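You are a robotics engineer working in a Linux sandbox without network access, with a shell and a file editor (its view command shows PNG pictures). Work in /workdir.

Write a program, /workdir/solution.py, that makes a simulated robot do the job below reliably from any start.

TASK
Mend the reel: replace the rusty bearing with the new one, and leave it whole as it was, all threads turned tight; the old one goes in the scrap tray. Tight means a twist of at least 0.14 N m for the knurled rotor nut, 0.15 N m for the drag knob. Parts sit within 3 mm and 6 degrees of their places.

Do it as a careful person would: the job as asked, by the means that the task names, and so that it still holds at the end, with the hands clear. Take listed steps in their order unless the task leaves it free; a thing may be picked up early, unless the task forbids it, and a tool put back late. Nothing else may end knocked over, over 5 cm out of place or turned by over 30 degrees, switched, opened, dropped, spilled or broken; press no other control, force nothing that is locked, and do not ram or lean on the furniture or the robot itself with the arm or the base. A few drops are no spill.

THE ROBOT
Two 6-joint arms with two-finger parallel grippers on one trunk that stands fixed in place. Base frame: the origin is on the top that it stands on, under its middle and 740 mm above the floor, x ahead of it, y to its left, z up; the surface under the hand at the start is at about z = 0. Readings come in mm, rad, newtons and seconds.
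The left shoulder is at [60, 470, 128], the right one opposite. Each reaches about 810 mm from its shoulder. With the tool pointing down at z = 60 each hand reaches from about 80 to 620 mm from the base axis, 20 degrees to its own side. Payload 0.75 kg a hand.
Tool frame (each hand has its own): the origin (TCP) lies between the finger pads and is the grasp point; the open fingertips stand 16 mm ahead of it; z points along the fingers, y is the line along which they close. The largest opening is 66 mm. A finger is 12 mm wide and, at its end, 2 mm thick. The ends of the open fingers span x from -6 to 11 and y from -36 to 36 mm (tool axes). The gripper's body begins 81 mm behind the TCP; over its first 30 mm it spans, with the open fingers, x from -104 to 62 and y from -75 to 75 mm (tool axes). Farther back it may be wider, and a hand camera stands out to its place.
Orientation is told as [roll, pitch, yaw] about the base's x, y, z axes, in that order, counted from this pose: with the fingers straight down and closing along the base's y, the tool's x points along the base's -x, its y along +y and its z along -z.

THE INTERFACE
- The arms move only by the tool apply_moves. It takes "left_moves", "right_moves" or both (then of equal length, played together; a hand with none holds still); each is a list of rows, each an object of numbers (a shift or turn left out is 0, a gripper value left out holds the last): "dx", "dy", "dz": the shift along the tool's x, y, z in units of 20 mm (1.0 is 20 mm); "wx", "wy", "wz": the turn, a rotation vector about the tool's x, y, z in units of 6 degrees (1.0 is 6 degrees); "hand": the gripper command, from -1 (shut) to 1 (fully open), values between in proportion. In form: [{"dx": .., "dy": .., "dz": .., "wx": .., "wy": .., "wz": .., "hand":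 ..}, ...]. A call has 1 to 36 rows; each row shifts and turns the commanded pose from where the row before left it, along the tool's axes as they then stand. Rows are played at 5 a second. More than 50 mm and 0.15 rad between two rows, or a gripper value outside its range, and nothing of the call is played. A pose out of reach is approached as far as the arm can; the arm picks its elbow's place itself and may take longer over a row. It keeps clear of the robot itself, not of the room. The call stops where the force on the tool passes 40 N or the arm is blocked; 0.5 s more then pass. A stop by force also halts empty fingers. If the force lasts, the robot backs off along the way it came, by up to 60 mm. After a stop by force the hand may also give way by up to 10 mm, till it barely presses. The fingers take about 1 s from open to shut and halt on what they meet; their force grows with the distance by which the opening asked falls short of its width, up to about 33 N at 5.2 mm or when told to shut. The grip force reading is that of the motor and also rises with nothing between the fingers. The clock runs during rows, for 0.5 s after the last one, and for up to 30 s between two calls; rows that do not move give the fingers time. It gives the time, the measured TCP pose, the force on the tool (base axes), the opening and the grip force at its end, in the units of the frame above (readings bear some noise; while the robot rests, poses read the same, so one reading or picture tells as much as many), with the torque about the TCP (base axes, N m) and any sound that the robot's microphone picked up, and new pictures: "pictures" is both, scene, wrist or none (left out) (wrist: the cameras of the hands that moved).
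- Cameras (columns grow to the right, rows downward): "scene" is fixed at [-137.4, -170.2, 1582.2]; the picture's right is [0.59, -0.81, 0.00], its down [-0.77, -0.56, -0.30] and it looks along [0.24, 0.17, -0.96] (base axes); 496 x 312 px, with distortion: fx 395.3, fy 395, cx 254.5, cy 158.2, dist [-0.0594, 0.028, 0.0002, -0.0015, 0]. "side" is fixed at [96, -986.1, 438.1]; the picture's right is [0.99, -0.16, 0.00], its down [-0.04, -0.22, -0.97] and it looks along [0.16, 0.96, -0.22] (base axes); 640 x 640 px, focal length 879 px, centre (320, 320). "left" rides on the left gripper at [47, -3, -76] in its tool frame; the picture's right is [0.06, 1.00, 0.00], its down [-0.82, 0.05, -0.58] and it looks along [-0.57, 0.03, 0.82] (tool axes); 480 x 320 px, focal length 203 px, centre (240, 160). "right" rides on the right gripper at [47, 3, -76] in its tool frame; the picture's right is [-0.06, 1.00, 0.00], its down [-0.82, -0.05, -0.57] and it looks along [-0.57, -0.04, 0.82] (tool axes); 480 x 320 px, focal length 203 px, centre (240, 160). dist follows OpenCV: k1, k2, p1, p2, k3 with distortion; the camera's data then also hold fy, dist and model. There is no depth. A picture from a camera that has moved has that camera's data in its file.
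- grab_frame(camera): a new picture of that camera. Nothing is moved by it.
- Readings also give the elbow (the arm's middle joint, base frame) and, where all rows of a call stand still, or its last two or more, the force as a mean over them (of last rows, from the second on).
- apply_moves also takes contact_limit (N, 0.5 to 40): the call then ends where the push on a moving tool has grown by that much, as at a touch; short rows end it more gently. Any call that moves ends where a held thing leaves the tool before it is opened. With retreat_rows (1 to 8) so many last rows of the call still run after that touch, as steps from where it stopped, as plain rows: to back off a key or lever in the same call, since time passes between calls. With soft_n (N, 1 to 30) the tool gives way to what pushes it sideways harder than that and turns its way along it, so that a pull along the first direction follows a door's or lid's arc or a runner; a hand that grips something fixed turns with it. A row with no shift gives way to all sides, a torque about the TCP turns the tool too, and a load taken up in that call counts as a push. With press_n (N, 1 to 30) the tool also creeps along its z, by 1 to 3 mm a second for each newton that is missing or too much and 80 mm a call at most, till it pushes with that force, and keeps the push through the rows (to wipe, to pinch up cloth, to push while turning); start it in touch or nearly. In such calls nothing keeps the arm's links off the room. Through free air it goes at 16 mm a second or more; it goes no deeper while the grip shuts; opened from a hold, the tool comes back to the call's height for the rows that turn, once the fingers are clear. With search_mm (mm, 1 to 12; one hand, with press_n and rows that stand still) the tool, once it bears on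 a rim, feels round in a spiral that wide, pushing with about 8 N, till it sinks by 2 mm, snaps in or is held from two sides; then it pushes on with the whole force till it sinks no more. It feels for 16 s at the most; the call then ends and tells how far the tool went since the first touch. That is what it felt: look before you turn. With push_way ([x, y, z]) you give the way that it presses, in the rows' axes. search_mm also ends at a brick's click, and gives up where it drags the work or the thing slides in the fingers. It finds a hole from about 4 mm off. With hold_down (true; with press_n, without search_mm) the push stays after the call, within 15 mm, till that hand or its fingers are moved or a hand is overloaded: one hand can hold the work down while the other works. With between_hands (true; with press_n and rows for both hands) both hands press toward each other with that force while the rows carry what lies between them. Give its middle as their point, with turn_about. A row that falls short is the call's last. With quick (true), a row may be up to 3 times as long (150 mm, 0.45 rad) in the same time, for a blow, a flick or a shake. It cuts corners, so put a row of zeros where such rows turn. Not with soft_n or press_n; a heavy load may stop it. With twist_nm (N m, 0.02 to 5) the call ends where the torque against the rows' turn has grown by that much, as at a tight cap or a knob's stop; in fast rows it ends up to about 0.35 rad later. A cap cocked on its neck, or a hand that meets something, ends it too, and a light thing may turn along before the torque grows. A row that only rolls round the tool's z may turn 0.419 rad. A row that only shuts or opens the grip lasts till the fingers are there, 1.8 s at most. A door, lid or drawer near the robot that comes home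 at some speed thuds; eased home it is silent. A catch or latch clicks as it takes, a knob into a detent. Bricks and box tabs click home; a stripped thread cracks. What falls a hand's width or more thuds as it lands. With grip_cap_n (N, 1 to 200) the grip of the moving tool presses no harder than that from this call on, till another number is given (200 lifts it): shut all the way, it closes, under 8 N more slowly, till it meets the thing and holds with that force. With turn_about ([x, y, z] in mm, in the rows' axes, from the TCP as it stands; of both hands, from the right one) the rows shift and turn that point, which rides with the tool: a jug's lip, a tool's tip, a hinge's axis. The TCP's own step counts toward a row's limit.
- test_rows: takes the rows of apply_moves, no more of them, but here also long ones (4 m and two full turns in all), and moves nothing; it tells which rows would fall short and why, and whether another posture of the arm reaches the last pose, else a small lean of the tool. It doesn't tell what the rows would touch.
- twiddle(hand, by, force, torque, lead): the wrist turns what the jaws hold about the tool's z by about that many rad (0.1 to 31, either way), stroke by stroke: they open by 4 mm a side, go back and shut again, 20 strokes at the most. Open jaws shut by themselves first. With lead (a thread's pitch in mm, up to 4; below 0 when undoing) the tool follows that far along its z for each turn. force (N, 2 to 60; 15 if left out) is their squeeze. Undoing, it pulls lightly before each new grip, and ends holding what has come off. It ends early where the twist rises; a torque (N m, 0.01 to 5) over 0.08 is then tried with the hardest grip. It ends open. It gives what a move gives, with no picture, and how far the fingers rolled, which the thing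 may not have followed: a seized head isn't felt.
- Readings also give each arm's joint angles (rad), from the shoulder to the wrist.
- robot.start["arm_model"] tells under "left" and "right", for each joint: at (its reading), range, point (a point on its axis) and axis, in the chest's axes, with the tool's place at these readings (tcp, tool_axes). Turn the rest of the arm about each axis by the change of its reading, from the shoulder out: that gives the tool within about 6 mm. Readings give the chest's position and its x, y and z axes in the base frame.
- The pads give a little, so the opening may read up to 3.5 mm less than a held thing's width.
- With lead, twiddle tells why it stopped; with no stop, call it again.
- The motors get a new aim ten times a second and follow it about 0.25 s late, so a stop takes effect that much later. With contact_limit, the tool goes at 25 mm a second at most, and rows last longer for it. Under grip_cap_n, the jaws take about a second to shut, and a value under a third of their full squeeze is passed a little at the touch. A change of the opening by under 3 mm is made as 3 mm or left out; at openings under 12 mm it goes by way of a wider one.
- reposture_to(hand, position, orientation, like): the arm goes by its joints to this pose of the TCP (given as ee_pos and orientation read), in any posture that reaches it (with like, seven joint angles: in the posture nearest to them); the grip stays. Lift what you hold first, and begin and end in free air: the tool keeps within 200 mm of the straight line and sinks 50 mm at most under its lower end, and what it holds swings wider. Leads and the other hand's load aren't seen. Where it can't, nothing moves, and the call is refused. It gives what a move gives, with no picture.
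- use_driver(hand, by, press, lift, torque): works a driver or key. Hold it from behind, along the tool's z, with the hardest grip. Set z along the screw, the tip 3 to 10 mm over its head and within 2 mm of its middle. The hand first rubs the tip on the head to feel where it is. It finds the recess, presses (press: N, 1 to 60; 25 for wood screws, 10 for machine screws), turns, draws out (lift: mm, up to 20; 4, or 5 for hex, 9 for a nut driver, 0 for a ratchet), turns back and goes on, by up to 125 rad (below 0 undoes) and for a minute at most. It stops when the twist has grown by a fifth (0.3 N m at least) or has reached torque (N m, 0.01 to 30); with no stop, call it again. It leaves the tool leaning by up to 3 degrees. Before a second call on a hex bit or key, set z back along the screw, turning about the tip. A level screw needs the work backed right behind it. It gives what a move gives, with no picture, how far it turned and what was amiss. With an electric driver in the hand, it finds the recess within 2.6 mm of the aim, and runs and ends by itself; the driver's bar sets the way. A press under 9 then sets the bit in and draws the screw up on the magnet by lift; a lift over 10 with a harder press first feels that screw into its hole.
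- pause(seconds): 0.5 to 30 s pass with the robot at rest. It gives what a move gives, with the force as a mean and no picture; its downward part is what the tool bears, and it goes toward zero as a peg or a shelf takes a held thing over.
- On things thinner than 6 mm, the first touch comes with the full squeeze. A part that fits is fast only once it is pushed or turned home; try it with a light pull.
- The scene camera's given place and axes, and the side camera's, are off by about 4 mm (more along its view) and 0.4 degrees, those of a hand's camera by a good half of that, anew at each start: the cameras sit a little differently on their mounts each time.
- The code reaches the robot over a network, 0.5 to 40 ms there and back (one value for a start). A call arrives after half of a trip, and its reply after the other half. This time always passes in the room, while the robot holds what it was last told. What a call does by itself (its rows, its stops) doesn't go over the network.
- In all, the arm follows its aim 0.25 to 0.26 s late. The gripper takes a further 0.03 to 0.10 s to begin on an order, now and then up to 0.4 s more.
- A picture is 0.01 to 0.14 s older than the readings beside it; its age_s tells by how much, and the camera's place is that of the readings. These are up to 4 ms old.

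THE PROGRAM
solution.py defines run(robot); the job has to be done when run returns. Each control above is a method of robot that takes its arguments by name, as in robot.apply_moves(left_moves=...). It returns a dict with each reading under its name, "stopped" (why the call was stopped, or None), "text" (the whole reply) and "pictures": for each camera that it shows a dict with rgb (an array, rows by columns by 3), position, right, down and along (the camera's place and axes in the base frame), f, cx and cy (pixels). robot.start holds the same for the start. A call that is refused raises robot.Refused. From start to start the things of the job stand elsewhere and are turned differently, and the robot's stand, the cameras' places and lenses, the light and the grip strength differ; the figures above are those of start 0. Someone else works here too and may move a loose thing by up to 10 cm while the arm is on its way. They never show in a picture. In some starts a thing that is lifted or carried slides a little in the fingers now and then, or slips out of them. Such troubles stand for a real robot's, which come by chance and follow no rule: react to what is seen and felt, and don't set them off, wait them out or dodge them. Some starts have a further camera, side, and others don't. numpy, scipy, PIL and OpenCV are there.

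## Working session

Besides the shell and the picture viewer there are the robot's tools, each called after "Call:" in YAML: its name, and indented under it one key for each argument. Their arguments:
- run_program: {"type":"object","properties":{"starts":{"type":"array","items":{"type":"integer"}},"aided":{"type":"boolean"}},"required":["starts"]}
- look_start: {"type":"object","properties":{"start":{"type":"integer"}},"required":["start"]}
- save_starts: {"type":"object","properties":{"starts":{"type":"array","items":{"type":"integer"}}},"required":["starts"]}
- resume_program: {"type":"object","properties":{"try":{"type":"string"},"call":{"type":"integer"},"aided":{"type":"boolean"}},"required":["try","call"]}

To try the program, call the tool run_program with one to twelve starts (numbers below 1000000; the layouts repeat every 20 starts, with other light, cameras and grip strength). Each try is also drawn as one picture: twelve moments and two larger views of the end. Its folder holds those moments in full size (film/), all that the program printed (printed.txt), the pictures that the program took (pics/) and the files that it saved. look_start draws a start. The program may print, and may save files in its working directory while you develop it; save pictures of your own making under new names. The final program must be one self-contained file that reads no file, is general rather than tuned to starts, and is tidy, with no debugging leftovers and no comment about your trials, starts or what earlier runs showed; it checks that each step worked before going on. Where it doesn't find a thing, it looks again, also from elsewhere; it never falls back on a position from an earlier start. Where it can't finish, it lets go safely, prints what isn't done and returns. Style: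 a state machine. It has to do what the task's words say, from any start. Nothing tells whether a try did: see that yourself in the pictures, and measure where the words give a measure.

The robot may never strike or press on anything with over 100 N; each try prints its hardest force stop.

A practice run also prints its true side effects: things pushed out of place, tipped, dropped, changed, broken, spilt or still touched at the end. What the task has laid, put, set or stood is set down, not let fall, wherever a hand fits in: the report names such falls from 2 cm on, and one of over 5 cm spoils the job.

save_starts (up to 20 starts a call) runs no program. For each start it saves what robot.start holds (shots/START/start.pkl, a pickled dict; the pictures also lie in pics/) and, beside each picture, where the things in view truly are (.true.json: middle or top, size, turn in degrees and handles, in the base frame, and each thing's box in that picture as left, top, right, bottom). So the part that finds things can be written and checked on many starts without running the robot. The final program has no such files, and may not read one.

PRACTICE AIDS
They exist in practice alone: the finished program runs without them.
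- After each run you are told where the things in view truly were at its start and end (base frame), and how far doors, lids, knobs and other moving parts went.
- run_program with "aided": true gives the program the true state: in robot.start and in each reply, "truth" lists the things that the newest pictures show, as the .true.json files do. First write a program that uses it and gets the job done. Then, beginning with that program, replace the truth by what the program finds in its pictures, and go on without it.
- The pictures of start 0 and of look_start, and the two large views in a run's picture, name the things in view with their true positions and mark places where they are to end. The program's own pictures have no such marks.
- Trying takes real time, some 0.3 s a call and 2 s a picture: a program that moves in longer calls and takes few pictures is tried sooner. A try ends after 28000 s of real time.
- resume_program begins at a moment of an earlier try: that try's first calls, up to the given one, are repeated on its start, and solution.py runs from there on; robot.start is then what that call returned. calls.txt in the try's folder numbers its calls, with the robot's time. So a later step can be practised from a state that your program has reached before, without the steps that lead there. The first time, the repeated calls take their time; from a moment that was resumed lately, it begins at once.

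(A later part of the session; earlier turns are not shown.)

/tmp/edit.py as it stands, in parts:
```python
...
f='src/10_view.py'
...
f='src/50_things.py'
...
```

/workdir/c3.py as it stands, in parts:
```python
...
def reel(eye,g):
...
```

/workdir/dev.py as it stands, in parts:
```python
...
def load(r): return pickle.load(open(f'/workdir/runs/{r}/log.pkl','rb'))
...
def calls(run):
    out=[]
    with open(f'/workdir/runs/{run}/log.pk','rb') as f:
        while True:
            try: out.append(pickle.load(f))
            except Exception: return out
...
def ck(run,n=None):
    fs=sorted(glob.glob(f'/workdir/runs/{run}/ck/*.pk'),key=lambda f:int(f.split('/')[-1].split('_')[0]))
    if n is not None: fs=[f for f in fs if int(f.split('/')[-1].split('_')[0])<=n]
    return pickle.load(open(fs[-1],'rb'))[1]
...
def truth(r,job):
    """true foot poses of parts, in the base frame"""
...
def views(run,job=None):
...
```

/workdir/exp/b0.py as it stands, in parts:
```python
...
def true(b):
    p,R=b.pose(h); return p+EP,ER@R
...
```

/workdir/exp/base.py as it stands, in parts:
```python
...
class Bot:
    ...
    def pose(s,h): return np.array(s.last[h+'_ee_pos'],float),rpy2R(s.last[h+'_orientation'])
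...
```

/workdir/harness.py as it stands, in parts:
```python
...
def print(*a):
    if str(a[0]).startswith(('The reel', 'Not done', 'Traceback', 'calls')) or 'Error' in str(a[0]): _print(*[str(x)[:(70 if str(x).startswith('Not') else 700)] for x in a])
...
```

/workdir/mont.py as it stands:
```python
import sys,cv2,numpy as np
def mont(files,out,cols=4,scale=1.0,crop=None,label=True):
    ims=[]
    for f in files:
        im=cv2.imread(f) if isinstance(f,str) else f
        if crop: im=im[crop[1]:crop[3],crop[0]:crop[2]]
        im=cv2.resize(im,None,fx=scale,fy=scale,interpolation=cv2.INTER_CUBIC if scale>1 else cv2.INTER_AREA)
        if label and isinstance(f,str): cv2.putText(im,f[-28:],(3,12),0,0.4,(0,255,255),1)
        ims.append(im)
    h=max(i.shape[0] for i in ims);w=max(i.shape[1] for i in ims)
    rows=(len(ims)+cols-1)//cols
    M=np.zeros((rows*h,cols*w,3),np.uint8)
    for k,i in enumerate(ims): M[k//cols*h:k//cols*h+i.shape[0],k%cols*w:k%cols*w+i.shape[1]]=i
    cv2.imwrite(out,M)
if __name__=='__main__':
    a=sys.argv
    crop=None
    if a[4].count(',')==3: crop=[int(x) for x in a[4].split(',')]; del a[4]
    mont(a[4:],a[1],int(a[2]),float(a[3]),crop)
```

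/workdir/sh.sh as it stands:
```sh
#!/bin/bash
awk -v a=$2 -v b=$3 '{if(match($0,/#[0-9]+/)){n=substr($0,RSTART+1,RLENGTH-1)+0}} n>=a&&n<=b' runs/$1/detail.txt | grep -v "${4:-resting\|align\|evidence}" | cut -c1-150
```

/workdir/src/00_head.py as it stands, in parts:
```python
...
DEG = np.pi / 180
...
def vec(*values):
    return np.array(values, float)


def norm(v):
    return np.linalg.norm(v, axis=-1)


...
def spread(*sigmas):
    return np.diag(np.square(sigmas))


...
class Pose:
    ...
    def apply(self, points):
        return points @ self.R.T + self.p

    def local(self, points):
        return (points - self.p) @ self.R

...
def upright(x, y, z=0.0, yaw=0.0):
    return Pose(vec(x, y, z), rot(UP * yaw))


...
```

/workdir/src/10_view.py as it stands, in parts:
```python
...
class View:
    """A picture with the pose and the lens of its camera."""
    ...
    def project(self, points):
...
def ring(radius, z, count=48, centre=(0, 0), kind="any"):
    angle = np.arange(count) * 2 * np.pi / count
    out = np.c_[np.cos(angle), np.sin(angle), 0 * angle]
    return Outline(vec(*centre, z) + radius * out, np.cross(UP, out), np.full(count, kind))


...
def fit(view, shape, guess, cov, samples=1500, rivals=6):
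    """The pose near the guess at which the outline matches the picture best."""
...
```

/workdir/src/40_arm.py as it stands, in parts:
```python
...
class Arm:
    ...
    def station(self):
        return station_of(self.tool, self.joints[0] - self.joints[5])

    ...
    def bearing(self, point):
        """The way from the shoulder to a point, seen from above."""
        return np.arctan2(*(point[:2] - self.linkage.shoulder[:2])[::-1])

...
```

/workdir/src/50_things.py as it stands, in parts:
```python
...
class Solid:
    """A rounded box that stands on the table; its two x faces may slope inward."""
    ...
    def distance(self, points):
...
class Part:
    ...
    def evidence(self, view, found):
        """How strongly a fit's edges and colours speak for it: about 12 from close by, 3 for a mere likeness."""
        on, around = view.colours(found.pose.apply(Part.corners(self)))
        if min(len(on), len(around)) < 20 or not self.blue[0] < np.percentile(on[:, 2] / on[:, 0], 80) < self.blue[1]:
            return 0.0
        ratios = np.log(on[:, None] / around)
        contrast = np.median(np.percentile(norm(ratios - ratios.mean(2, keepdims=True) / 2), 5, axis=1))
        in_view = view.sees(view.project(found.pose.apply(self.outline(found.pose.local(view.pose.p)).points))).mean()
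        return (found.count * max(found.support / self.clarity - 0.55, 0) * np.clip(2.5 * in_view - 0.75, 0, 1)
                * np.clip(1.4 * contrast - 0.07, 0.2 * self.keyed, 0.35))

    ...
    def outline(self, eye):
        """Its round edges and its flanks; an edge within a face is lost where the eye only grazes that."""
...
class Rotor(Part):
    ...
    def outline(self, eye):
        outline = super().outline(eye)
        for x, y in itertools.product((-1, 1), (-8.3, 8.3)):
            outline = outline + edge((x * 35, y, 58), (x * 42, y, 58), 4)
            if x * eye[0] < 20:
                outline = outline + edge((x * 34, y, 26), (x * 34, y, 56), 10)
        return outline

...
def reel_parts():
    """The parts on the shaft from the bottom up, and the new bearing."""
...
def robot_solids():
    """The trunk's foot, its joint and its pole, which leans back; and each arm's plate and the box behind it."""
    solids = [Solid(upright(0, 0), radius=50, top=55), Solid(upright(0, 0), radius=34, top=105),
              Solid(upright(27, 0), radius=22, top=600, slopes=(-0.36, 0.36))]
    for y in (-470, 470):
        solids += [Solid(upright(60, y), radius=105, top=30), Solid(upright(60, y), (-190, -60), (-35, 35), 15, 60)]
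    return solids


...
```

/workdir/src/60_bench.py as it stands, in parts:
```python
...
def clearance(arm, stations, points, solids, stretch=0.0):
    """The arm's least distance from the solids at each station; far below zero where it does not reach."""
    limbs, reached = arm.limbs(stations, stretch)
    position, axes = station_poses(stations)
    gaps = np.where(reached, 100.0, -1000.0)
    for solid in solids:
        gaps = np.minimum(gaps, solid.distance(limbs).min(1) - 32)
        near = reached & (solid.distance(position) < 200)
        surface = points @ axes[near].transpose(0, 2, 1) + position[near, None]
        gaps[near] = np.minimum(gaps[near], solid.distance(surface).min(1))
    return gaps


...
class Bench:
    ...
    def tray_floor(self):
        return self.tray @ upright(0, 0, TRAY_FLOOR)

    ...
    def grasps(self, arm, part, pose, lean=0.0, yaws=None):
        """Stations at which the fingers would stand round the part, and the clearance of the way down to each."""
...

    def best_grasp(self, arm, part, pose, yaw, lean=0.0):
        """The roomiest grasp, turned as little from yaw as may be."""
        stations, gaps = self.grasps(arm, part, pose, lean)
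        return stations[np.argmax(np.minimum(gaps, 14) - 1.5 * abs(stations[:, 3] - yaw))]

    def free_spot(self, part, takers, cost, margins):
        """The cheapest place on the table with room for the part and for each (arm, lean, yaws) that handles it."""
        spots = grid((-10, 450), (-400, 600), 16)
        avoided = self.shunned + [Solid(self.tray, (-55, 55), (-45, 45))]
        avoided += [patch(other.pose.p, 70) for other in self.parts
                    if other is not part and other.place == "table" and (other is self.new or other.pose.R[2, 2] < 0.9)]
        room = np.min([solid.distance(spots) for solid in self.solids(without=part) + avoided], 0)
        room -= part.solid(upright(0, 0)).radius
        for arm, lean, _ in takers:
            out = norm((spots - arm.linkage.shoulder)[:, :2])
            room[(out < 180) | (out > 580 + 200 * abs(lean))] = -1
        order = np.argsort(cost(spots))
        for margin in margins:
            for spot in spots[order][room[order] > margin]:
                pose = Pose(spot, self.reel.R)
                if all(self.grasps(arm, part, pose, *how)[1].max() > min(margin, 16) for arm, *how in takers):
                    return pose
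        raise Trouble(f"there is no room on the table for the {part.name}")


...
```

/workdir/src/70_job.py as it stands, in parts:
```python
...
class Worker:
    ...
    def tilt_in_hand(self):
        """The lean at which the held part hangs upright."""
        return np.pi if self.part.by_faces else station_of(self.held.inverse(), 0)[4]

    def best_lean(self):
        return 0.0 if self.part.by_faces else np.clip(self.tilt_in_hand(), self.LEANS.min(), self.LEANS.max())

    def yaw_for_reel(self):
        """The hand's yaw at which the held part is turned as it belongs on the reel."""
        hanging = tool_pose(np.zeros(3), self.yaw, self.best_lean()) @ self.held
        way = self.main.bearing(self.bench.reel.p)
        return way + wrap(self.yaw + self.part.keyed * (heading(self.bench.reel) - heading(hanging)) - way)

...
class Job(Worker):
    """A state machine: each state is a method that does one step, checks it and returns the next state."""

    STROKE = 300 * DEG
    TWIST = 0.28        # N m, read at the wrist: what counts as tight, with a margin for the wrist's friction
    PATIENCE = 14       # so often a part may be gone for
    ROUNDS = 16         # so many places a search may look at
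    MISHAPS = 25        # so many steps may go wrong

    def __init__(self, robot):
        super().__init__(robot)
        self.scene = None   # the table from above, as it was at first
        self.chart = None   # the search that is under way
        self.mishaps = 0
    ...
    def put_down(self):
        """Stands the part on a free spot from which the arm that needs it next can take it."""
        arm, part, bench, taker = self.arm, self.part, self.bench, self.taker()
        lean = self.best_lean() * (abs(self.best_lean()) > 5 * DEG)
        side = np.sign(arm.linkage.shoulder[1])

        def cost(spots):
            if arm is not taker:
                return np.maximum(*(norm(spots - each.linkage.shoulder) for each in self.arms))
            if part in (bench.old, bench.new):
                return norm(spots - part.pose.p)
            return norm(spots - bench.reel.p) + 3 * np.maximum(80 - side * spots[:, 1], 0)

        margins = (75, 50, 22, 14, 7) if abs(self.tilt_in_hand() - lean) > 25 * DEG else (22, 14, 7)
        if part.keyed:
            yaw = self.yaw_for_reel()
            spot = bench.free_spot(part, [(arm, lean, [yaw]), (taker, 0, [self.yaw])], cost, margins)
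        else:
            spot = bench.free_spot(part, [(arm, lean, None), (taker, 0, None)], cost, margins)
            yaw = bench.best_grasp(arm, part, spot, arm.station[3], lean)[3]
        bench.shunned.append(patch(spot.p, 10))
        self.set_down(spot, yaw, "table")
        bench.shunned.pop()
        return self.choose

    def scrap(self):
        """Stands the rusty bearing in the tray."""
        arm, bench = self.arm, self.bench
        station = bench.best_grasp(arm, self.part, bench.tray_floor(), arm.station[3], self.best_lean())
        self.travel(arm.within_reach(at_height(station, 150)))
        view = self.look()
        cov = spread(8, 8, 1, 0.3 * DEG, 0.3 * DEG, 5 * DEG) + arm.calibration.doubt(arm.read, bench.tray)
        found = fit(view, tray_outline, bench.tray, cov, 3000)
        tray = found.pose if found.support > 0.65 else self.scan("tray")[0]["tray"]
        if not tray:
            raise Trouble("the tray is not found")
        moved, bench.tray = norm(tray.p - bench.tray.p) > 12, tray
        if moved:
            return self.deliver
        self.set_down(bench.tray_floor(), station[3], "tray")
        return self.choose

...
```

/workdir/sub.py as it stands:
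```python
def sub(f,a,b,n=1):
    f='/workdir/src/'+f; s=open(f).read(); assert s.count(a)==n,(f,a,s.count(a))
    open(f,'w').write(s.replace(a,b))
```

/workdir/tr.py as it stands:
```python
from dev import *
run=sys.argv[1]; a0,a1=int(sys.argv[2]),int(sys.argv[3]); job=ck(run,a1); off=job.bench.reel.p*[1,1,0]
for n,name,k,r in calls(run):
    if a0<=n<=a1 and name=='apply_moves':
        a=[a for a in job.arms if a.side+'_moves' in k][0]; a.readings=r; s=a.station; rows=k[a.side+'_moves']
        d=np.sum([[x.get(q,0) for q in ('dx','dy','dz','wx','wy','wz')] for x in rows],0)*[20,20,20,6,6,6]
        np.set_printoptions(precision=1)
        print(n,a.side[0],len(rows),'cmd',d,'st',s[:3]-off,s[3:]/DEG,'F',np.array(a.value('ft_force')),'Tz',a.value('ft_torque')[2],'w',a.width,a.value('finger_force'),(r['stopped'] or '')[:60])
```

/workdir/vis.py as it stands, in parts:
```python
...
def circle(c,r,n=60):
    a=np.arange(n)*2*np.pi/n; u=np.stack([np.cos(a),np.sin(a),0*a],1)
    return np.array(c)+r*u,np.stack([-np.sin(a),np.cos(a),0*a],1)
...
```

View /workdir/v/a.jpg

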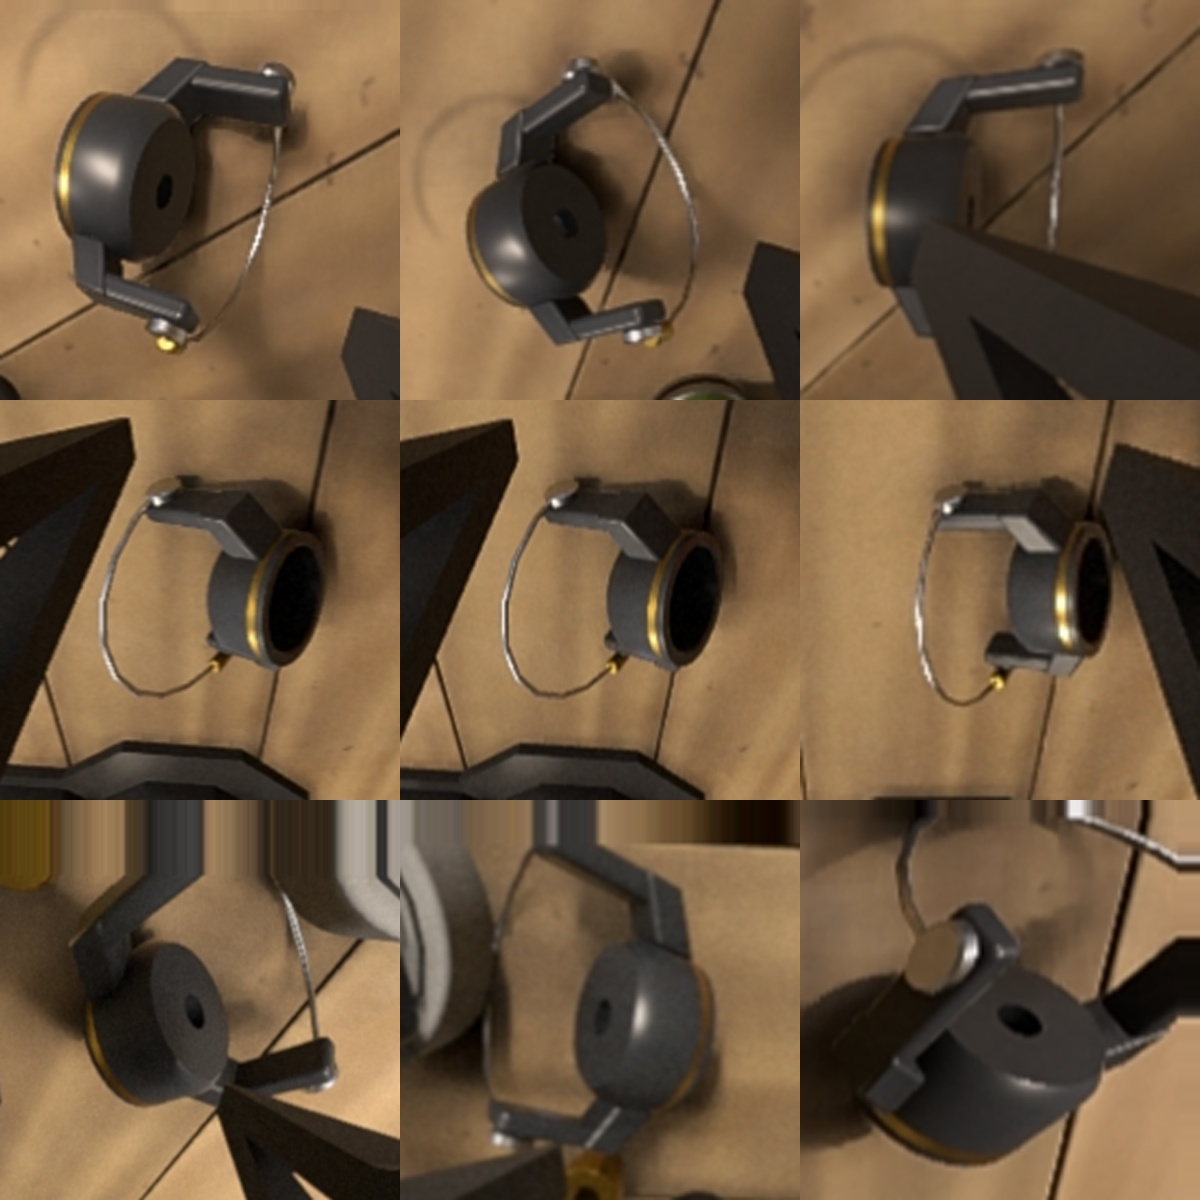

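```bash
cd /workdir; python - <<'E'
from sub import sub
sub('50_things.py','''    solids = [Solid(upright(0, 0), radius=50, top=55), Solid(upright(0, 0), radius=34, top=105),
              Solid(upright(27, 0), radius=22, top=600, slopes=(-0.36, 0.36))]
    for y in (-470, 470):
        solids += [Solid(upright(60, y), radius=105, top=30), Solid(upright(60, y), (-190, -60), (-35, 35), 15, 60)]
''','''    solids = [Solid(upright(0, 0), radius=55, top=60), Solid(upright(0, 0), radius=40, top=110),
              Solid(upright(27, 0), radius=28, top=600, slopes=(-0.36, 0.36))]
    for y in (-470, 470):
        solids += [Solid(upright(60, y), radius=105, top=30), Solid(upright(60, y), (-190, -60), (-35, 35), 38, 92)]
''')
sub('50_things.py','0.2 * self.keyed, 0.35))','0.2 * (self.width > 50), 0.35))')
sub('60_bench.py','''        gaps = np.minimum(gaps, solid.distance(limbs).min(1) - 32)
        near =''','''        gaps = np.minimum(gaps, solid.distance(limbs).min(1) - 32)
    for solid in solids + [Solid(upright(*arm.linkage.shoulder[:2]), radius=108, top=180)]:
        near =''')
sub('60_bench.py','''    def free_spot(self, part, takers, cost, margins):
        """The cheapest place on the table with room for the part and for each (arm, lean, yaws) that handles it."""
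''','''    def free_spot(self, part, takers, cost, margins):
        """The cheapest place on the table with room for the part and for the hands that are to hold it there.

        takers tells the arm, lean and yaws of each of these for a place.
        """
''')
sub('60_bench.py','''        for arm, lean, _ in takers:
            out = norm((spots - arm.linkage.shoulder)[:, :2])
            room[(out < 180) | (out > 580 + 200 * abs(lean))] = -1
''','''        for arm, lean, _ in takers(self.reel.p):
            out = norm((spots - arm.linkage.shoulder)[:, :2])
            room[(out < 180) | (out > 580 + 200 * abs(lean))] = -1
''')
sub('60_bench.py','for arm, *how in takers):','for arm, *how in takers(spot)):')
sub('60_bench.py','''    def best_grasp(self, arm, part, pose, yaw, lean=0.0):
        """The roomiest grasp, turned as little from yaw as may be."""
        stations, gaps = self.grasps(arm, part, pose, lean)
        return stations[np.argmax(np.minimum(gaps, 14) - 1.5 * abs(stations[:, 3] - yaw))]
''','''    def best_grasp(self, arm, part, pose, lean, yaws=None):
        """The roomiest grasp, turned as little from the hand's present yaw as may be."""
        stations, gaps = self.grasps(arm, part, pose, lean, yaws)
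        return stations[np.argmax(np.minimum(gaps, 14) - 1.5 * abs(stations[:, 3] - arm.station[3]))]
''')
sub('70_job.py','''bench.tray_floor(), arm.station[3], self.best_lean())''','''bench.tray_floor(), self.best_lean())''')
sub('70_job.py','''        side = np.sign(arm.linkage.shoulder[1])

''','''        stands = abs(self.tilt_in_hand() - lean) < 15 * DEG
        side = np.sign(arm.linkage.shoulder[1])

        def takers(spot):
            """A part that will not stand is laid across the arm, which can then lean both ways along it."""
            if stands:
                return [(arm, lean, [self.yaw_for_reel()] if part.keyed else None),
                        (taker, 0, [self.yaw] if part.keyed else None)]
            across = arm.bearing(spot) + vec(90, -90) * DEG
            return [(arm, lean, across + 90 * DEG * part.by_faces)] + [(arm, each, across[:1]) for each in self.LEANS[-2:]]

''')
sub('70_job.py','''        margins = (75, 50, 22, 14, 7) if abs(self.tilt_in_hand() - lean) > 25 * DEG else (22, 14, 7)
        if part.keyed:
            yaw = self.yaw_for_reel()
            spot = bench.free_spot(part, [(arm, lean, [yaw]), (taker, 0, [self.yaw])], cost, margins)
        else:
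            spot = bench.free_spot(part, [(arm, lean, None), (taker, 0, None)], cost, margins)
            yaw = bench.best_grasp(arm, part, spot, arm.station[3], lean)[3]
''','''        spot = bench.free_spot(part, takers, cost, (22, 14, 7) if stands else (75, 50, 22, 14, 7))
        yaw = bench.best_grasp(arm, part, spot, *takers(spot.p)[0][1:])[3]
''')
sub('70_job.py','''            if arm is not taker:
                return np.maximum''','''            if arm is not taker and stands:
                return np.maximum''')
sub('70_job.py','PATIENCE = 14 ','PATIENCE = 18 ')
E
./sh.sh 025_start54 817 875 "resting\|align\|evidence" | head -24; python tr.py 025_start54 838 844
```

```text
#817 t=1200 recover drag knob
#820 t=1204 miss drag knob
  #823 sight drag knob sup 0.83 n 57 [-0.1 -0.  -0.8] [0.1 0.2 0. ] at [250.5 146.2 189.2] tilt 0
FOUND on shaft [250.6 146.2 190. ]
#823 t=1207 reach_round drag knob
  #826 sight drag knob sup 0.74 n 51 [-0.1 -0.1 -0.9] [-0.1  0.2 -0. ] at [250.5 146.1 189.1] tilt 0
  #839 creep False | st [ -0.6   0.6 206.1] [-0.  -0.2] F [ 0.7 -0.8  2.1] Tz 0.03 w 55.4 0.1
#840 t=1220 unscrew drag knob
  #843 STOP stopped in row 8 (left hand): the force on the tool passed its limit at 55 N (the readings 
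  #843 TROUBLE the left arm was stopped in row 8 (left hand): the force on the tool passed its limit at 55 N (the readings are from after the stop); t
#843 t=1226 recover drag knob
FOUND on shaft [250.6 146.2 190. ]
#845 t=1228 reach_round drag knob
  #849 sight drag knob sup 0.81 n 56 [-0.3  0.  -0.5] [ 0.2 -0.1 -0. ] at [250.3 146.2 189.5] tilt 0
  #859 creep False | st [  1.3   0.8 207.8] [ 0.4 -0.1] F [ 2.8 -6.   0.9] Tz 0.01 w 54.6 0.0
#860 t=1244 unscrew drag knob
  #863 turn False 6.0 | st [ -0.    0.1 209.2] [90.1 -0.3] F [0.5 1.9 0.2] Tz -0.01 w 38.9 25.4
#864 t=1252 lift_off drag knob
  #869 creep False foot [ -0.6  -0.1 199.2] | st [ -0.5   0.  218.5] [90.4 -0.4] F [-2.9  4.8 -2.8] Tz -0.02 w 38.9 31.6
  #871 creep False foot [ -0.    0.1 209.6] | st [  0.1   0.2 228.9] [90.4 -0.3] F [-2.7  3.5 -2.8] Tz -0.02 w 38.9 32.0
  #873 check_hold drag knob sup 0.75 n 43 [-1.   0.2 -0.4] [ 0.   1.3 -0. ] held [ 1.   0.2 19.8] 0.9
REGAINED 873 drag knob
FOUND at last drag knob {'centre': [249.0, 148.0, 225.0], 'yaw': 65.0, 'tilt': 0, 'n': 873}
#873 t=1262 withdraw drag knob
838 l 1 cmd [ 0.   0.1  4.1  0.  -0.  -0. ] st [ -0.6   0.7 211.1] [-0.  -0.1] F [ 0.7 -0.7  1.5] Tz -0.02 w 55.4 0.0 
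839 l 1 cmd [-0.1 -0.1  4.5 -0.   0.  -0. ] st [ -0.6   0.6 206.1] [-0.  -0.2] F [ 0.7 -0.8  2.1] Tz 0.03 w 55.4 0.1 
840 l 1 cmd [-1.  -1.6 -5.8  0.4 -0.2  0. ] st [ -0.   -0.1 207.7] [-0.  -0.1] F [-2.1  5.3 -2.5] Tz 0.01 w 55.4 0.1 
841 l 10 cmd [  0.    0.    0.    0.    0.  209.5] st [  0.1  -0.4 208.3] [-209.2    0.2] F [-2.6  3.4 -3. ] Tz 0.01 w 55.4 0.1 
842 l 2 cmd [-1.3 -1.5 -4.5 -0.5  0.6 -0.3] st [  0.8  -0.2 209. ] [-209.3    0. ] F [0.3 0.4 0. ] Tz 0.03 w 38.6 24.9 
843 l 14 cmd [   0.    0.    0.    0.    0. -300.] st [  6.6  22.7 209.4] [-90.7  -4.1] F [ 3.   1.6 -1.8] Tz 0.07 w 11.8 0.1 stopped in row 8 (left hand): the force on the tool passed i
844 l 2 cmd [ 0.6 -0.1 -7.7 -0.8 -0.9  0.1] st [  7.1  21.1 211.6] [-91.3  -3.7] F [ 0.5 -0.6 -1.1] Tz 0.06 w 54.6 0.1 
```

```bash
cd /workdir; ./sh.sh 024_start46 878 897; python tr.py 024_start46 886 892; python - <<'E'
from dev import *
for n,name,k,r in calls('025_start54'):
    if n in (842,843): print(k.keys(),r['text'][:700].replace('\n',' | '),[ (t['name'],t['centre'],t['yaw'],t['tilt']) for t in r.get('truth',[]) if 'knob' in t['name']])
E
grep -h "passed its limit" runs/0[12]*/detail.txt | grep TROUBLE | cut -c1-130 | wc -l; grep -l "passed its limit" runs/0[12]*/detail.txt
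```

```text
  #878 creep False | st [-137.6 -146.5   17.2] [45.3 -0.1] F [-0.5 -1.9  2. ] Tz 0.05 w 54.5 0.0
  #883 check_hold drag knob sup 0.74 n 42 [ 0.1  0.  -0.3] [-0.8  0.8 -0. ] held [-0.2 -0.  17.7] 0.8
#883 t=1176 deliver drag knob
#883 t=1176 slide_on drag knob
  #885 check_hold drag knob sup 0.84 n 47 [-0.1  0.1  0.2] [-0.   0.1 -0. ] held [-0.1  0.1 17.6] 0.9
  #891 STOP stopped in row 1 (left hand): the force on the tool passed its limit at 40 N (the readings 
  #891 TROUBLE the left arm was stopped in row 1 (left hand): the force on the tool passed its limit at 40 N (the readings are from after the stop); t
#891 t=1186 recover drag knob
  #896 creep False foot [ -0.6   0.7 210.3] | st [ -0.9   0.6 227.8] [0.6 0.5] F [-1.1  0.6 -3.4] Tz 0.05 w 38.4 33.0
#897 t=1190 put_down drag knob
  spot [148.6  92.1   0. ]
886 l 1 cmd [ 0.6  0.9  5.7  0.  -0.   0. ] st [  0.   -0.3 222. ] [0.3 0.8] F [ 1.4 -5.2  1.5] Tz 0.01 w 38.9 32.8 
887 l 1 cmd [ 2.  -1.2  2.8  0.  -0.   0.4] st [ -0.1  -0.1 219.4] [0.  0.9] F [ 3.6 -4.7  1.4] Tz 0.01 w 38.9 32.6 
888 l 1 cmd [ 0.2 -0.1  2.8 -0.   0.  -0.5] st [ -0.1  -0.2 216.6] [0.  0.9] F [ 3.2 -4.3  2.4] Tz 0.01 w 38.9 33.1 
889 l 1 cmd [ 0.3 -0.1  2.6 -0.   0.  -0.1] st [ -1.1   0.2 213.7] [0.3 0.9] F [ 3.6 -4.7  1.7] Tz -0.02 w 38.9 33.1 
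890 l 1 cmd [-2.6 -1.2 14.  -1.4  0.9 -0.2] st [ -0.5   1.7 208.6] [0.5 0.9] F [-1.2  1.7 -0.9] Tz -0.03 w 38.9 32.9 
891 l 1 cmd [ 0.6 -2.7 -2.6  0.4 -0.3  0.3] st [ -1.5   0.7 208.4] [0.5 0.5] F [ 0.9 -2.2  0.4] Tz 0.01 w 38.4 33.3 stopped in row 1 (left hand): the force on the tool passed i
892 l 2 cmd [-0.9  1.5 -6.2  1.  -0.4 -0.2] st [ -1.5   0.6 208.6] [0.5 0.5] F [-0.6  1.5 -2.9] Tz 0.02 w 38.4 32.6 
dict_keys(['left_moves', 'grip_cap_n']) t: 1224.1 | left_ee_pos: [246.4, 144.8, 211.9] | left_orientation: [0.024, 0.021, 2.578] | left_ft_force: [0.3, 0.4, 0.0] | left_ft_torque: [0.24, -0.17, 0.03] | left_width: 38.6 | left_finger_force: 24.9 | left_joint angles: [1.044, 0.031, 0.0, 1.588, 0.012, 1.492, -2.663] | left_elbow: [95.0, 410.1, 426.0] | right_ee_pos: [146.8, -231.9, 331.5] | right_orientation: [-0.009, -0.001, 1.22] | right_ft_force: [0.3, -0.6, -0.1] | right_ft_torque: [0.01, 0.0, 0.03] | right_width: 66.1 | right_finger_force: 0.0 | right_joint angles: [1.227, -0.295, 0.0, 1.529, -0.009, 1.906, 0.005] | right_elbow: [49.9, -499.0, 432.2] | left joints allow a turn about the tool's z of: [0.349, -5.585] | chest position: [-0.0, 0.1, 128.0] | chest axes:  [('drag knob', [250.0, 150.0, 204.0], -128.0, 0)]
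dict_keys(['left_moves']) t: 1226.1 | left_ee_pos: [252.5, 167.7, 211.7] | left_orientation: [0.002, 0.039, -1.635] | left_ft_force: [3.0, 1.6, -1.8] | left_ft_torque: [0.05, 0.22, 0.07] | left_width: 11.8 | left_finger_force: 0.1 | left_joint angles: [1.018, 0.017, 0.0, 1.606, -0.024, 1.55, -0.618] | left_elbow: [94.1, 415.0, 427.1] | right_ee_pos: [146.8, -232.0, 331.5] | right_orientation: [-0.009, -0.001, 1.22] | right_ft_force: [0.0, -0.4, 0.1] | right_ft_torque: [-0.01, -0.02, 0.0] | right_width: 66.1 | right_finger_force: 0.1 | right_joint angles: [1.227, -0.295, 0.0, 1.529, -0.009, 1.906, 0.005] | right_elbow: [49.9, -499.0, 432.2] | left joints allow a turn about the tool's z of: [2.443, -3.665] | chest position: [-0.0, 0.1, 128.0] | chest axes: [('drag knob', [250.0, 150.0, 204.0], -140.0, 0)]
5
runs/018_start5/detail.txt
runs/021_start5/detail.txt
runs/024_start46/detail.txt
runs/025_start54/detail.txt
```

```bash
cd /workdir; sed -n 120,240p src/10_view.py; cat > r2.py <<'E'
from dev import *
V=[]
for run,rng_ in (('025_start40',(285,334)),('025_start46',(300,329))):
    for n,a,v,r in views(run):
        if not rng_[0]<=n<=rng_[1]: continue
        job=ck(run,n+3); part=job.bench.parts[1]
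        t=[t for t in r.get('truth',[]) if t['name']=='reel rotor']
        if t and t[0]['centre'][2]==30:
            P=truth(r,job)['rotor'][0]; f=fit(v,part.outline,P,spread(10,10,1,.01,.01,.06),3000)
            print(run,n,f.support,f.count,f.pose.p,norm(v.pose.p-P.p).round(),(P.local(v.pose.p)).round()); V.append((n,v,f.pose))
pickle.dump(V,open('/tmp/rotor_up.pk','wb'))
E
python r2.py
```

```text
    def __add__(self, other):
        return Outline(np.r_[self.points, other.points], np.r_[self.ways, other.ways],
                       np.r_[self.kinds, other.kinds])

    def __getitem__(self, which):
        return Outline(self.points[which], self.ways[which], self.kinds[which])


def ring(radius, z, count=48, centre=(0, 0), kind="any"):
    angle = np.arange(count) * 2 * np.pi / count
    out = np.c_[np.cos(angle), np.sin(angle), 0 * angle]
    return Outline(vec(*centre, z) + radius * out, np.cross(UP, out), np.full(count, kind))


def edge(a, b, count, kind="any"):
    a, b = np.array(a, float), np.array(b, float)
    share = (np.arange(count)[:, None] + 0.5) / count
    return Outline(a + share * (b - a), np.tile((b - a) / norm(b - a), (count, 1)), np.full(count, kind))


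def hidden(eye, points, cylinders):
    """Which points lie behind upright cylinders (x, y, radius, bottom, top), seen from eye."""
    ray = eye - points
    flat = np.square(ray[:, :2]).sum(1) + 1e-9
    result = np.zeros(len(points), bool)
    for x, y, radius, bottom, top in cylinders:
        start = points[:, :2] - (x, y)
        half = (start * ray[:, :2]).sum(1)
        root = np.sqrt(np.maximum(half ** 2 - flat * (np.square(start).sum(1) - radius ** 2), 0))
        low, high = np.sort((vec(bottom, top)[:, None] - points[:, 2]) / (ray[:, 2] + 1e-9), 0)
        inside = np.minimum((root - half) / flat, high) - np.maximum(np.maximum((-root - half) / flat, low), 0)
        result |= inside * norm(ray) > 2.5
    return result


@dataclass
class Fit:
    pose: Pose
    support: float      # share of the outline in view that lies on edges
    count: int          # points that lie on edges
    weight: np.ndarray  # what the picture alone tells about the pose: information matrix ...
    pull: np.ndarray    # ... and information vector, about pose
    merit: float


def thinned(view, shape, pose):
    """The outline shape(eye) as the view has it, without points that fall together in the picture."""
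    outline = shape(pose.local(view.pose.p))
    cells = np.rint(view.project(pose.apply(outline.points)) / 2)
    return outline[np.unique(cells, axis=0, return_index=True)[1]]


def outline_in_view(view, outline, pose):
    points = pose.apply(outline.points)
    pixels = view.project(points)
    ways = view.project(points + 0.1 * outline.ways @ pose.R.T) - pixels
    return points, pixels, ways[:, ::-1] * [-1, 1] / (norm(ways)[:, None] + 1e-12)


def refine(view, shape, guess, cov, pose, reaches=(4, 3, 2, 2)):
    """Pulls the outline shape(eye) onto the picture's edges, held by the guess and its covariance."""
    prior = np.linalg.inv(cov)
    outline = thinned(view, shape, pose)
    for reach in reaches:
        points, pixels, normals = outline_in_view(view, outline, pose)
        seen = view.sees(pixels)
        offsets = np.full(len(pixels), np.nan)
        for kind in set(outline.kinds[seen]):
            which = seen & (outline.kinds == kind)
            offsets[which] = view.edge_offsets(kind, pixels[which], normals[which], reach)
        found = ~np.isnan(offsets)
        slope = np.stack([((view.project(points + 0.1 * axis) - pixels) * normals).sum(1) / 0.1
                          for axis in np.eye(3)], 1)
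        jacobian = np.c_[slope, np.cross(points - pose.p, slope)][found]
        offsets, step = offsets[found], np.zeros(6)
        for width in (reach, reach / 2, reach / 4, reach / 4):
            trust = 1 / (1 + ((offsets - jacobian @ step) / width) ** 2) ** 2 / EDGE_NOISE ** 2
            weight = jacobian.T * trust @ jacobian
            step = np.linalg.solve(weight + prior, jacobian.T @ (trust * offsets) + prior @ guess.minus(pose))
        pose = pose.moved(step)
        offsets = offsets - jacobian @ step
    count = int((abs(offsets) < 0.7).sum())
    away = pose.minus(guess)
    merit = np.exp(-(offsets / 0.7) ** 2).sum() - 0.4 * seen.sum() - 0.5 * away @ prior @ away
    return Fit(pose, count / max(seen.sum(), 1), count, weight, jacobian.T @ (trust * offsets), merit)


def fit(view, shape, guess, cov, samples=1500, rivals=6):
    """The pose near the guess at which the outline matches the picture best."""
    outline = thinned(view, shape, guess)
    draws = np.random.default_rng(0).standard_normal((samples, 6)) * 1.3
    draws[0] = 0
    twists = draws @ np.linalg.cholesky(cov).T
    points, _, normals = outline_in_view(view, outline, guess)
    turns = Rotation.from_rotvec(twists[:, 3:]).as_matrix()
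    pixels = view.project((points - guess.p) @ turns.transpose(0, 2, 1) + (guess.p + twists[:, :3])[:, None])
    bins = np.rint(np.arctan2(normals[:, 1], normals[:, 0]) / np.pi * View.DIRECTIONS).astype(int) % View.DIRECTIONS
    gaps = np.zeros(pixels.shape[:2])
    for kind, k in set(zip(outline.kinds, bins)):
        which = (outline.kinds == kind) & (bins == k)
        gaps[:, which] = view.read(view.gap_maps(kind)[k], pixels[:, which])
    score = np.where(view.sees(pixels), 1 / (1 + (gaps / 2.5) ** 2), 0.3).sum(1) - 0.2 * np.square(draws).sum(1)
    fits = []
    for _ in range(rivals):
        best = score.argmax()
        if score[best] == -np.inf:
            break
        fits.append(refine(view, shape, guess, cov, guess.moved(twists[best])))
        score[norm(pixels - pixels[best]).mean(1) < 2] = -np.inf
    return max(fits, key=lambda f: f.merit)


EDGE_NOISE = 0.7
025_start40 287 0.7571428571428571 106 [249.26 -19.23   0.28] 252.0 [-47.  57. 241.]
025_start40 290 0.7152777777777778 103 [249.51 -19.22   0.99] 165.0 [-16.  30. 161.]
025_start40 293 0.7755102040816326 114 [249.09 -20.15  -0.08] 174.0 [-39. -15. 168.]
025_start40 295 0.7534246575342466 110 [249.26 -19.81  -0.09] 133.0 [-40. -16. 126.]
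025_start40 313 0.6705882352941176 57 [246.65 321.42  -0.14] 385.0 [-217.  119.  295.]
025_start40 314 0.6781609195402298 59 [246.53 321.62  -0.1 ] 386.0 [-217.  119.  295.]
025_start40 317 0.7972972972972973 118 [246.04 322.97   1.35] 166.0 [ 29.  26. 161.]
025_start40 320 0.7702702702702703 114 [246.05 323.07   1.37] 171.0 [ 33.   7. 168.]
025_start40 322 0.7862068965517242 114 [246.08 323.14   0.96] 131.0 [ 34.   9. 127.]
025_start46 302 0.7049180327868853 43 [194.81  50.34   0.  ] 312.0 [ -2.  86. 299.]
025_start46 303 0.7258064516129032 45 [194.91  50.9   -0.03] 312.0 [ -2.  87. 300.]
025_start46 306 0.7163120567375887 101 [194.68  50.57  -0.13] 251.0 [-37.  31. 247.]
025_start46 309 0.7655172413793103 111 [194.76  50.03   0.32] 170.0 [-19.  34. 166.]
025_start46 312 0.7702702702702703 114 [194.48  49.98  -0.17] 173.0 [-37. -12. 169.]
025_start46 314 0.7397260273972602 108 [194.73  49.88  -0.14] 136.0 [-37.  -7. 131.]
```

```bash
cd /workdir; cat > r3.py <<'E'
from dev import *
V=pickle.load(open('/tmp/rotor_up.pk','rb')); part=reel_parts()[0][1]
def bail(a,b,z,n=30):
    t=np.linspace(0,np.pi,n); return np.c_[a*np.cos(t),-b*np.sin(t),z+0*t]
ims=[]
def crop(v,P,sets,R=80):
    u=v.project(P.apply(vec(0,-10,30))); d=norm(v.pose.p-P.p); k=v.focal[0]*R/d; s=200/k
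    M=np.array([[s,0,200-s*u[0]],[0,s,200-s*u[1]]]); im=cv2.warpAffine(np.uint8(v.rgb[...,::-1]),M,(400,400),flags=cv2.INTER_CUBIC)
    for Q,col in zip(sets,((0,255,255),(255,0,255),(255,255,0))):
        for p in v.project(P.apply(Q)): cv2.circle(im,tuple(int(x) for x in np.round((M@[*p,1])*16)),18,col,-1,cv2.LINE_AA,4)
    return im
if __name__=='__main__':
  for n,v,P in V:
    if n in (287,290,293,317,320,309): ims.append(crop(v,P,[part.outline(P.local(v.pose.p)).points,bail(47,58,53)],100))
  for s in (0,12,5):
    st=pickle.load(open(f'shots/{s}/start.pkl','rb')); v=View(st['pictures']['side'])
    import json; t=[x for x in json.load(open(glob.glob(f'shots/{s}/pics/*side.true.json')[0])) if x['name']=='loaded spool'][0]
    P=upright(*t['centre'][:2],90); f=fit(v,part.outline,P,spread(6,6,6,.01,.01,.01),3000); P=f.pose
    ims.append(crop(v,P,[part.outline(P.local(v.pose.p)).points,bail(47,58,53),ring(27,0,24).points]))
  cv2.imwrite('v/a.jpg',np.vstack([np.hstack(ims[i:i+3]) for i in range(0,len(ims),3)]))
E
python r3.py
```

```text
Traceback (most recent call last):
  File "/workdir/r3.py", line 17, in <module>
    import json; t=[x for x in json.load(open(glob.glob(f'shots/{s}/pics/*side.true.json')[0])) if x['name']=='loaded spool'][0]
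                                                                                                   ~^^^^^^^^
TypeError: string indices must be integers, not 'str'
```

View /workdir/v/a.jpg

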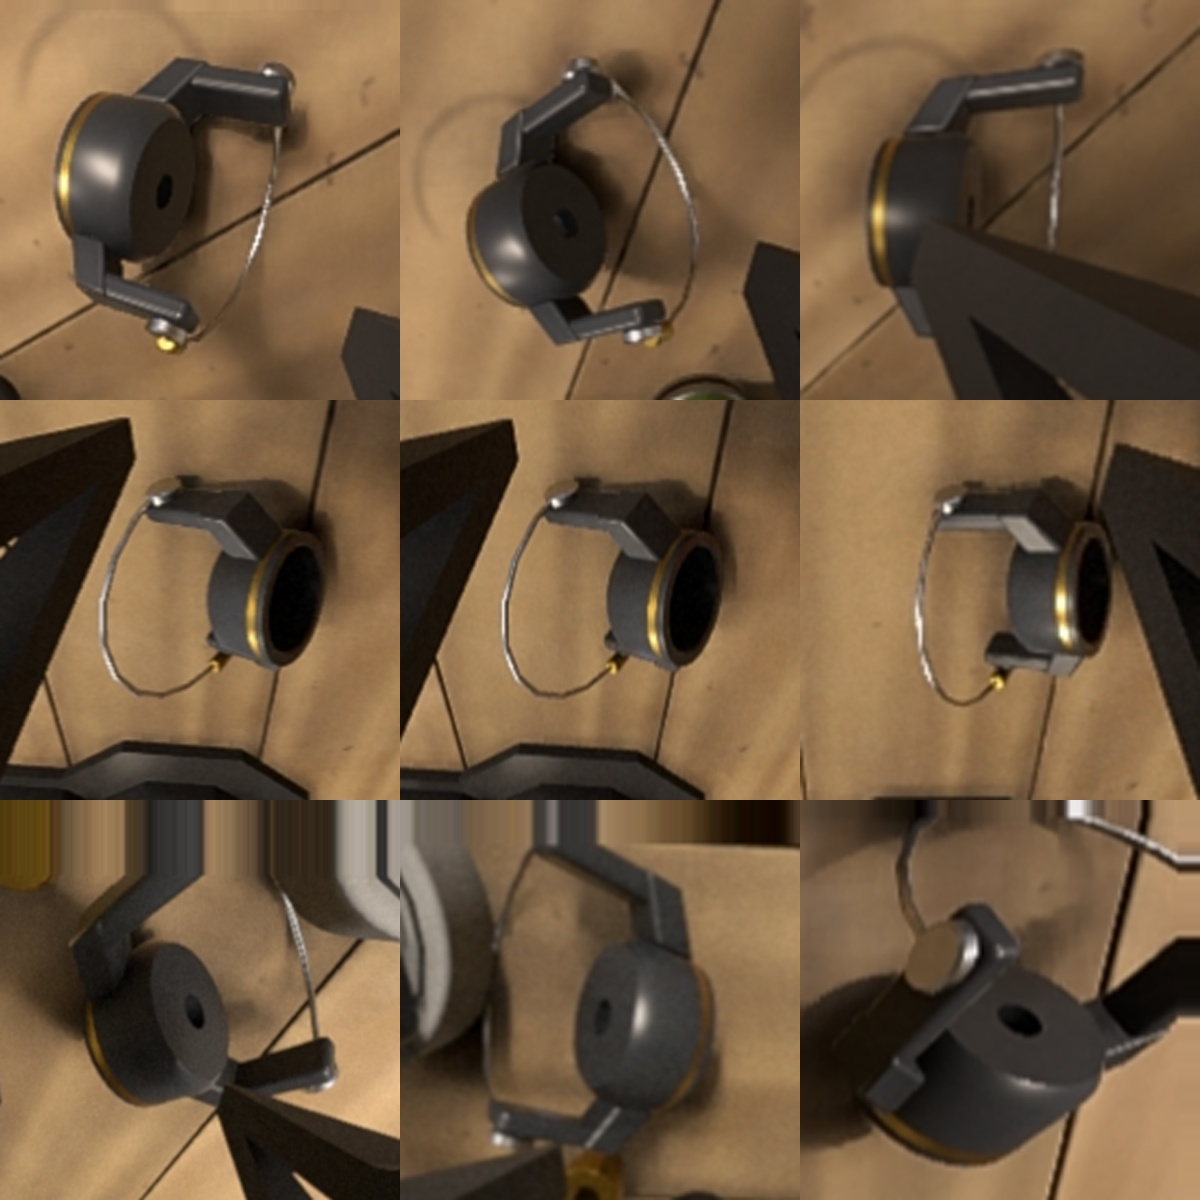

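```bash
cd /workdir; sed -i "s/for x in json.load(open(glob.glob(f'shots\/{s}\/pics\/\*side.true.json')\[0\])) if/for x in json.load(open(glob.glob(f'shots\/{s}\/pics\/*side.true.json')[0]))['things'] if/" r3.py; python r3.py 2>&1 | tail -2 || true; head -c 200 shots/0/pics/*side.true.json; ls -la v/a.jpg
```

```text
{"time_s": 0.0, "things": [{"name": "new bearing", "centre": [173.0, -117.0, 8.0], "size": [28.0, 28.0, 16.0], "yaw": -44.0, "tilt": 0, "foot_top_z": [0.0, 16.0], "box": [243, 520, 270, 545]}, {"name"-rw-r--r-- 1 agent agent 367299 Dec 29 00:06 v/a.jpg
```

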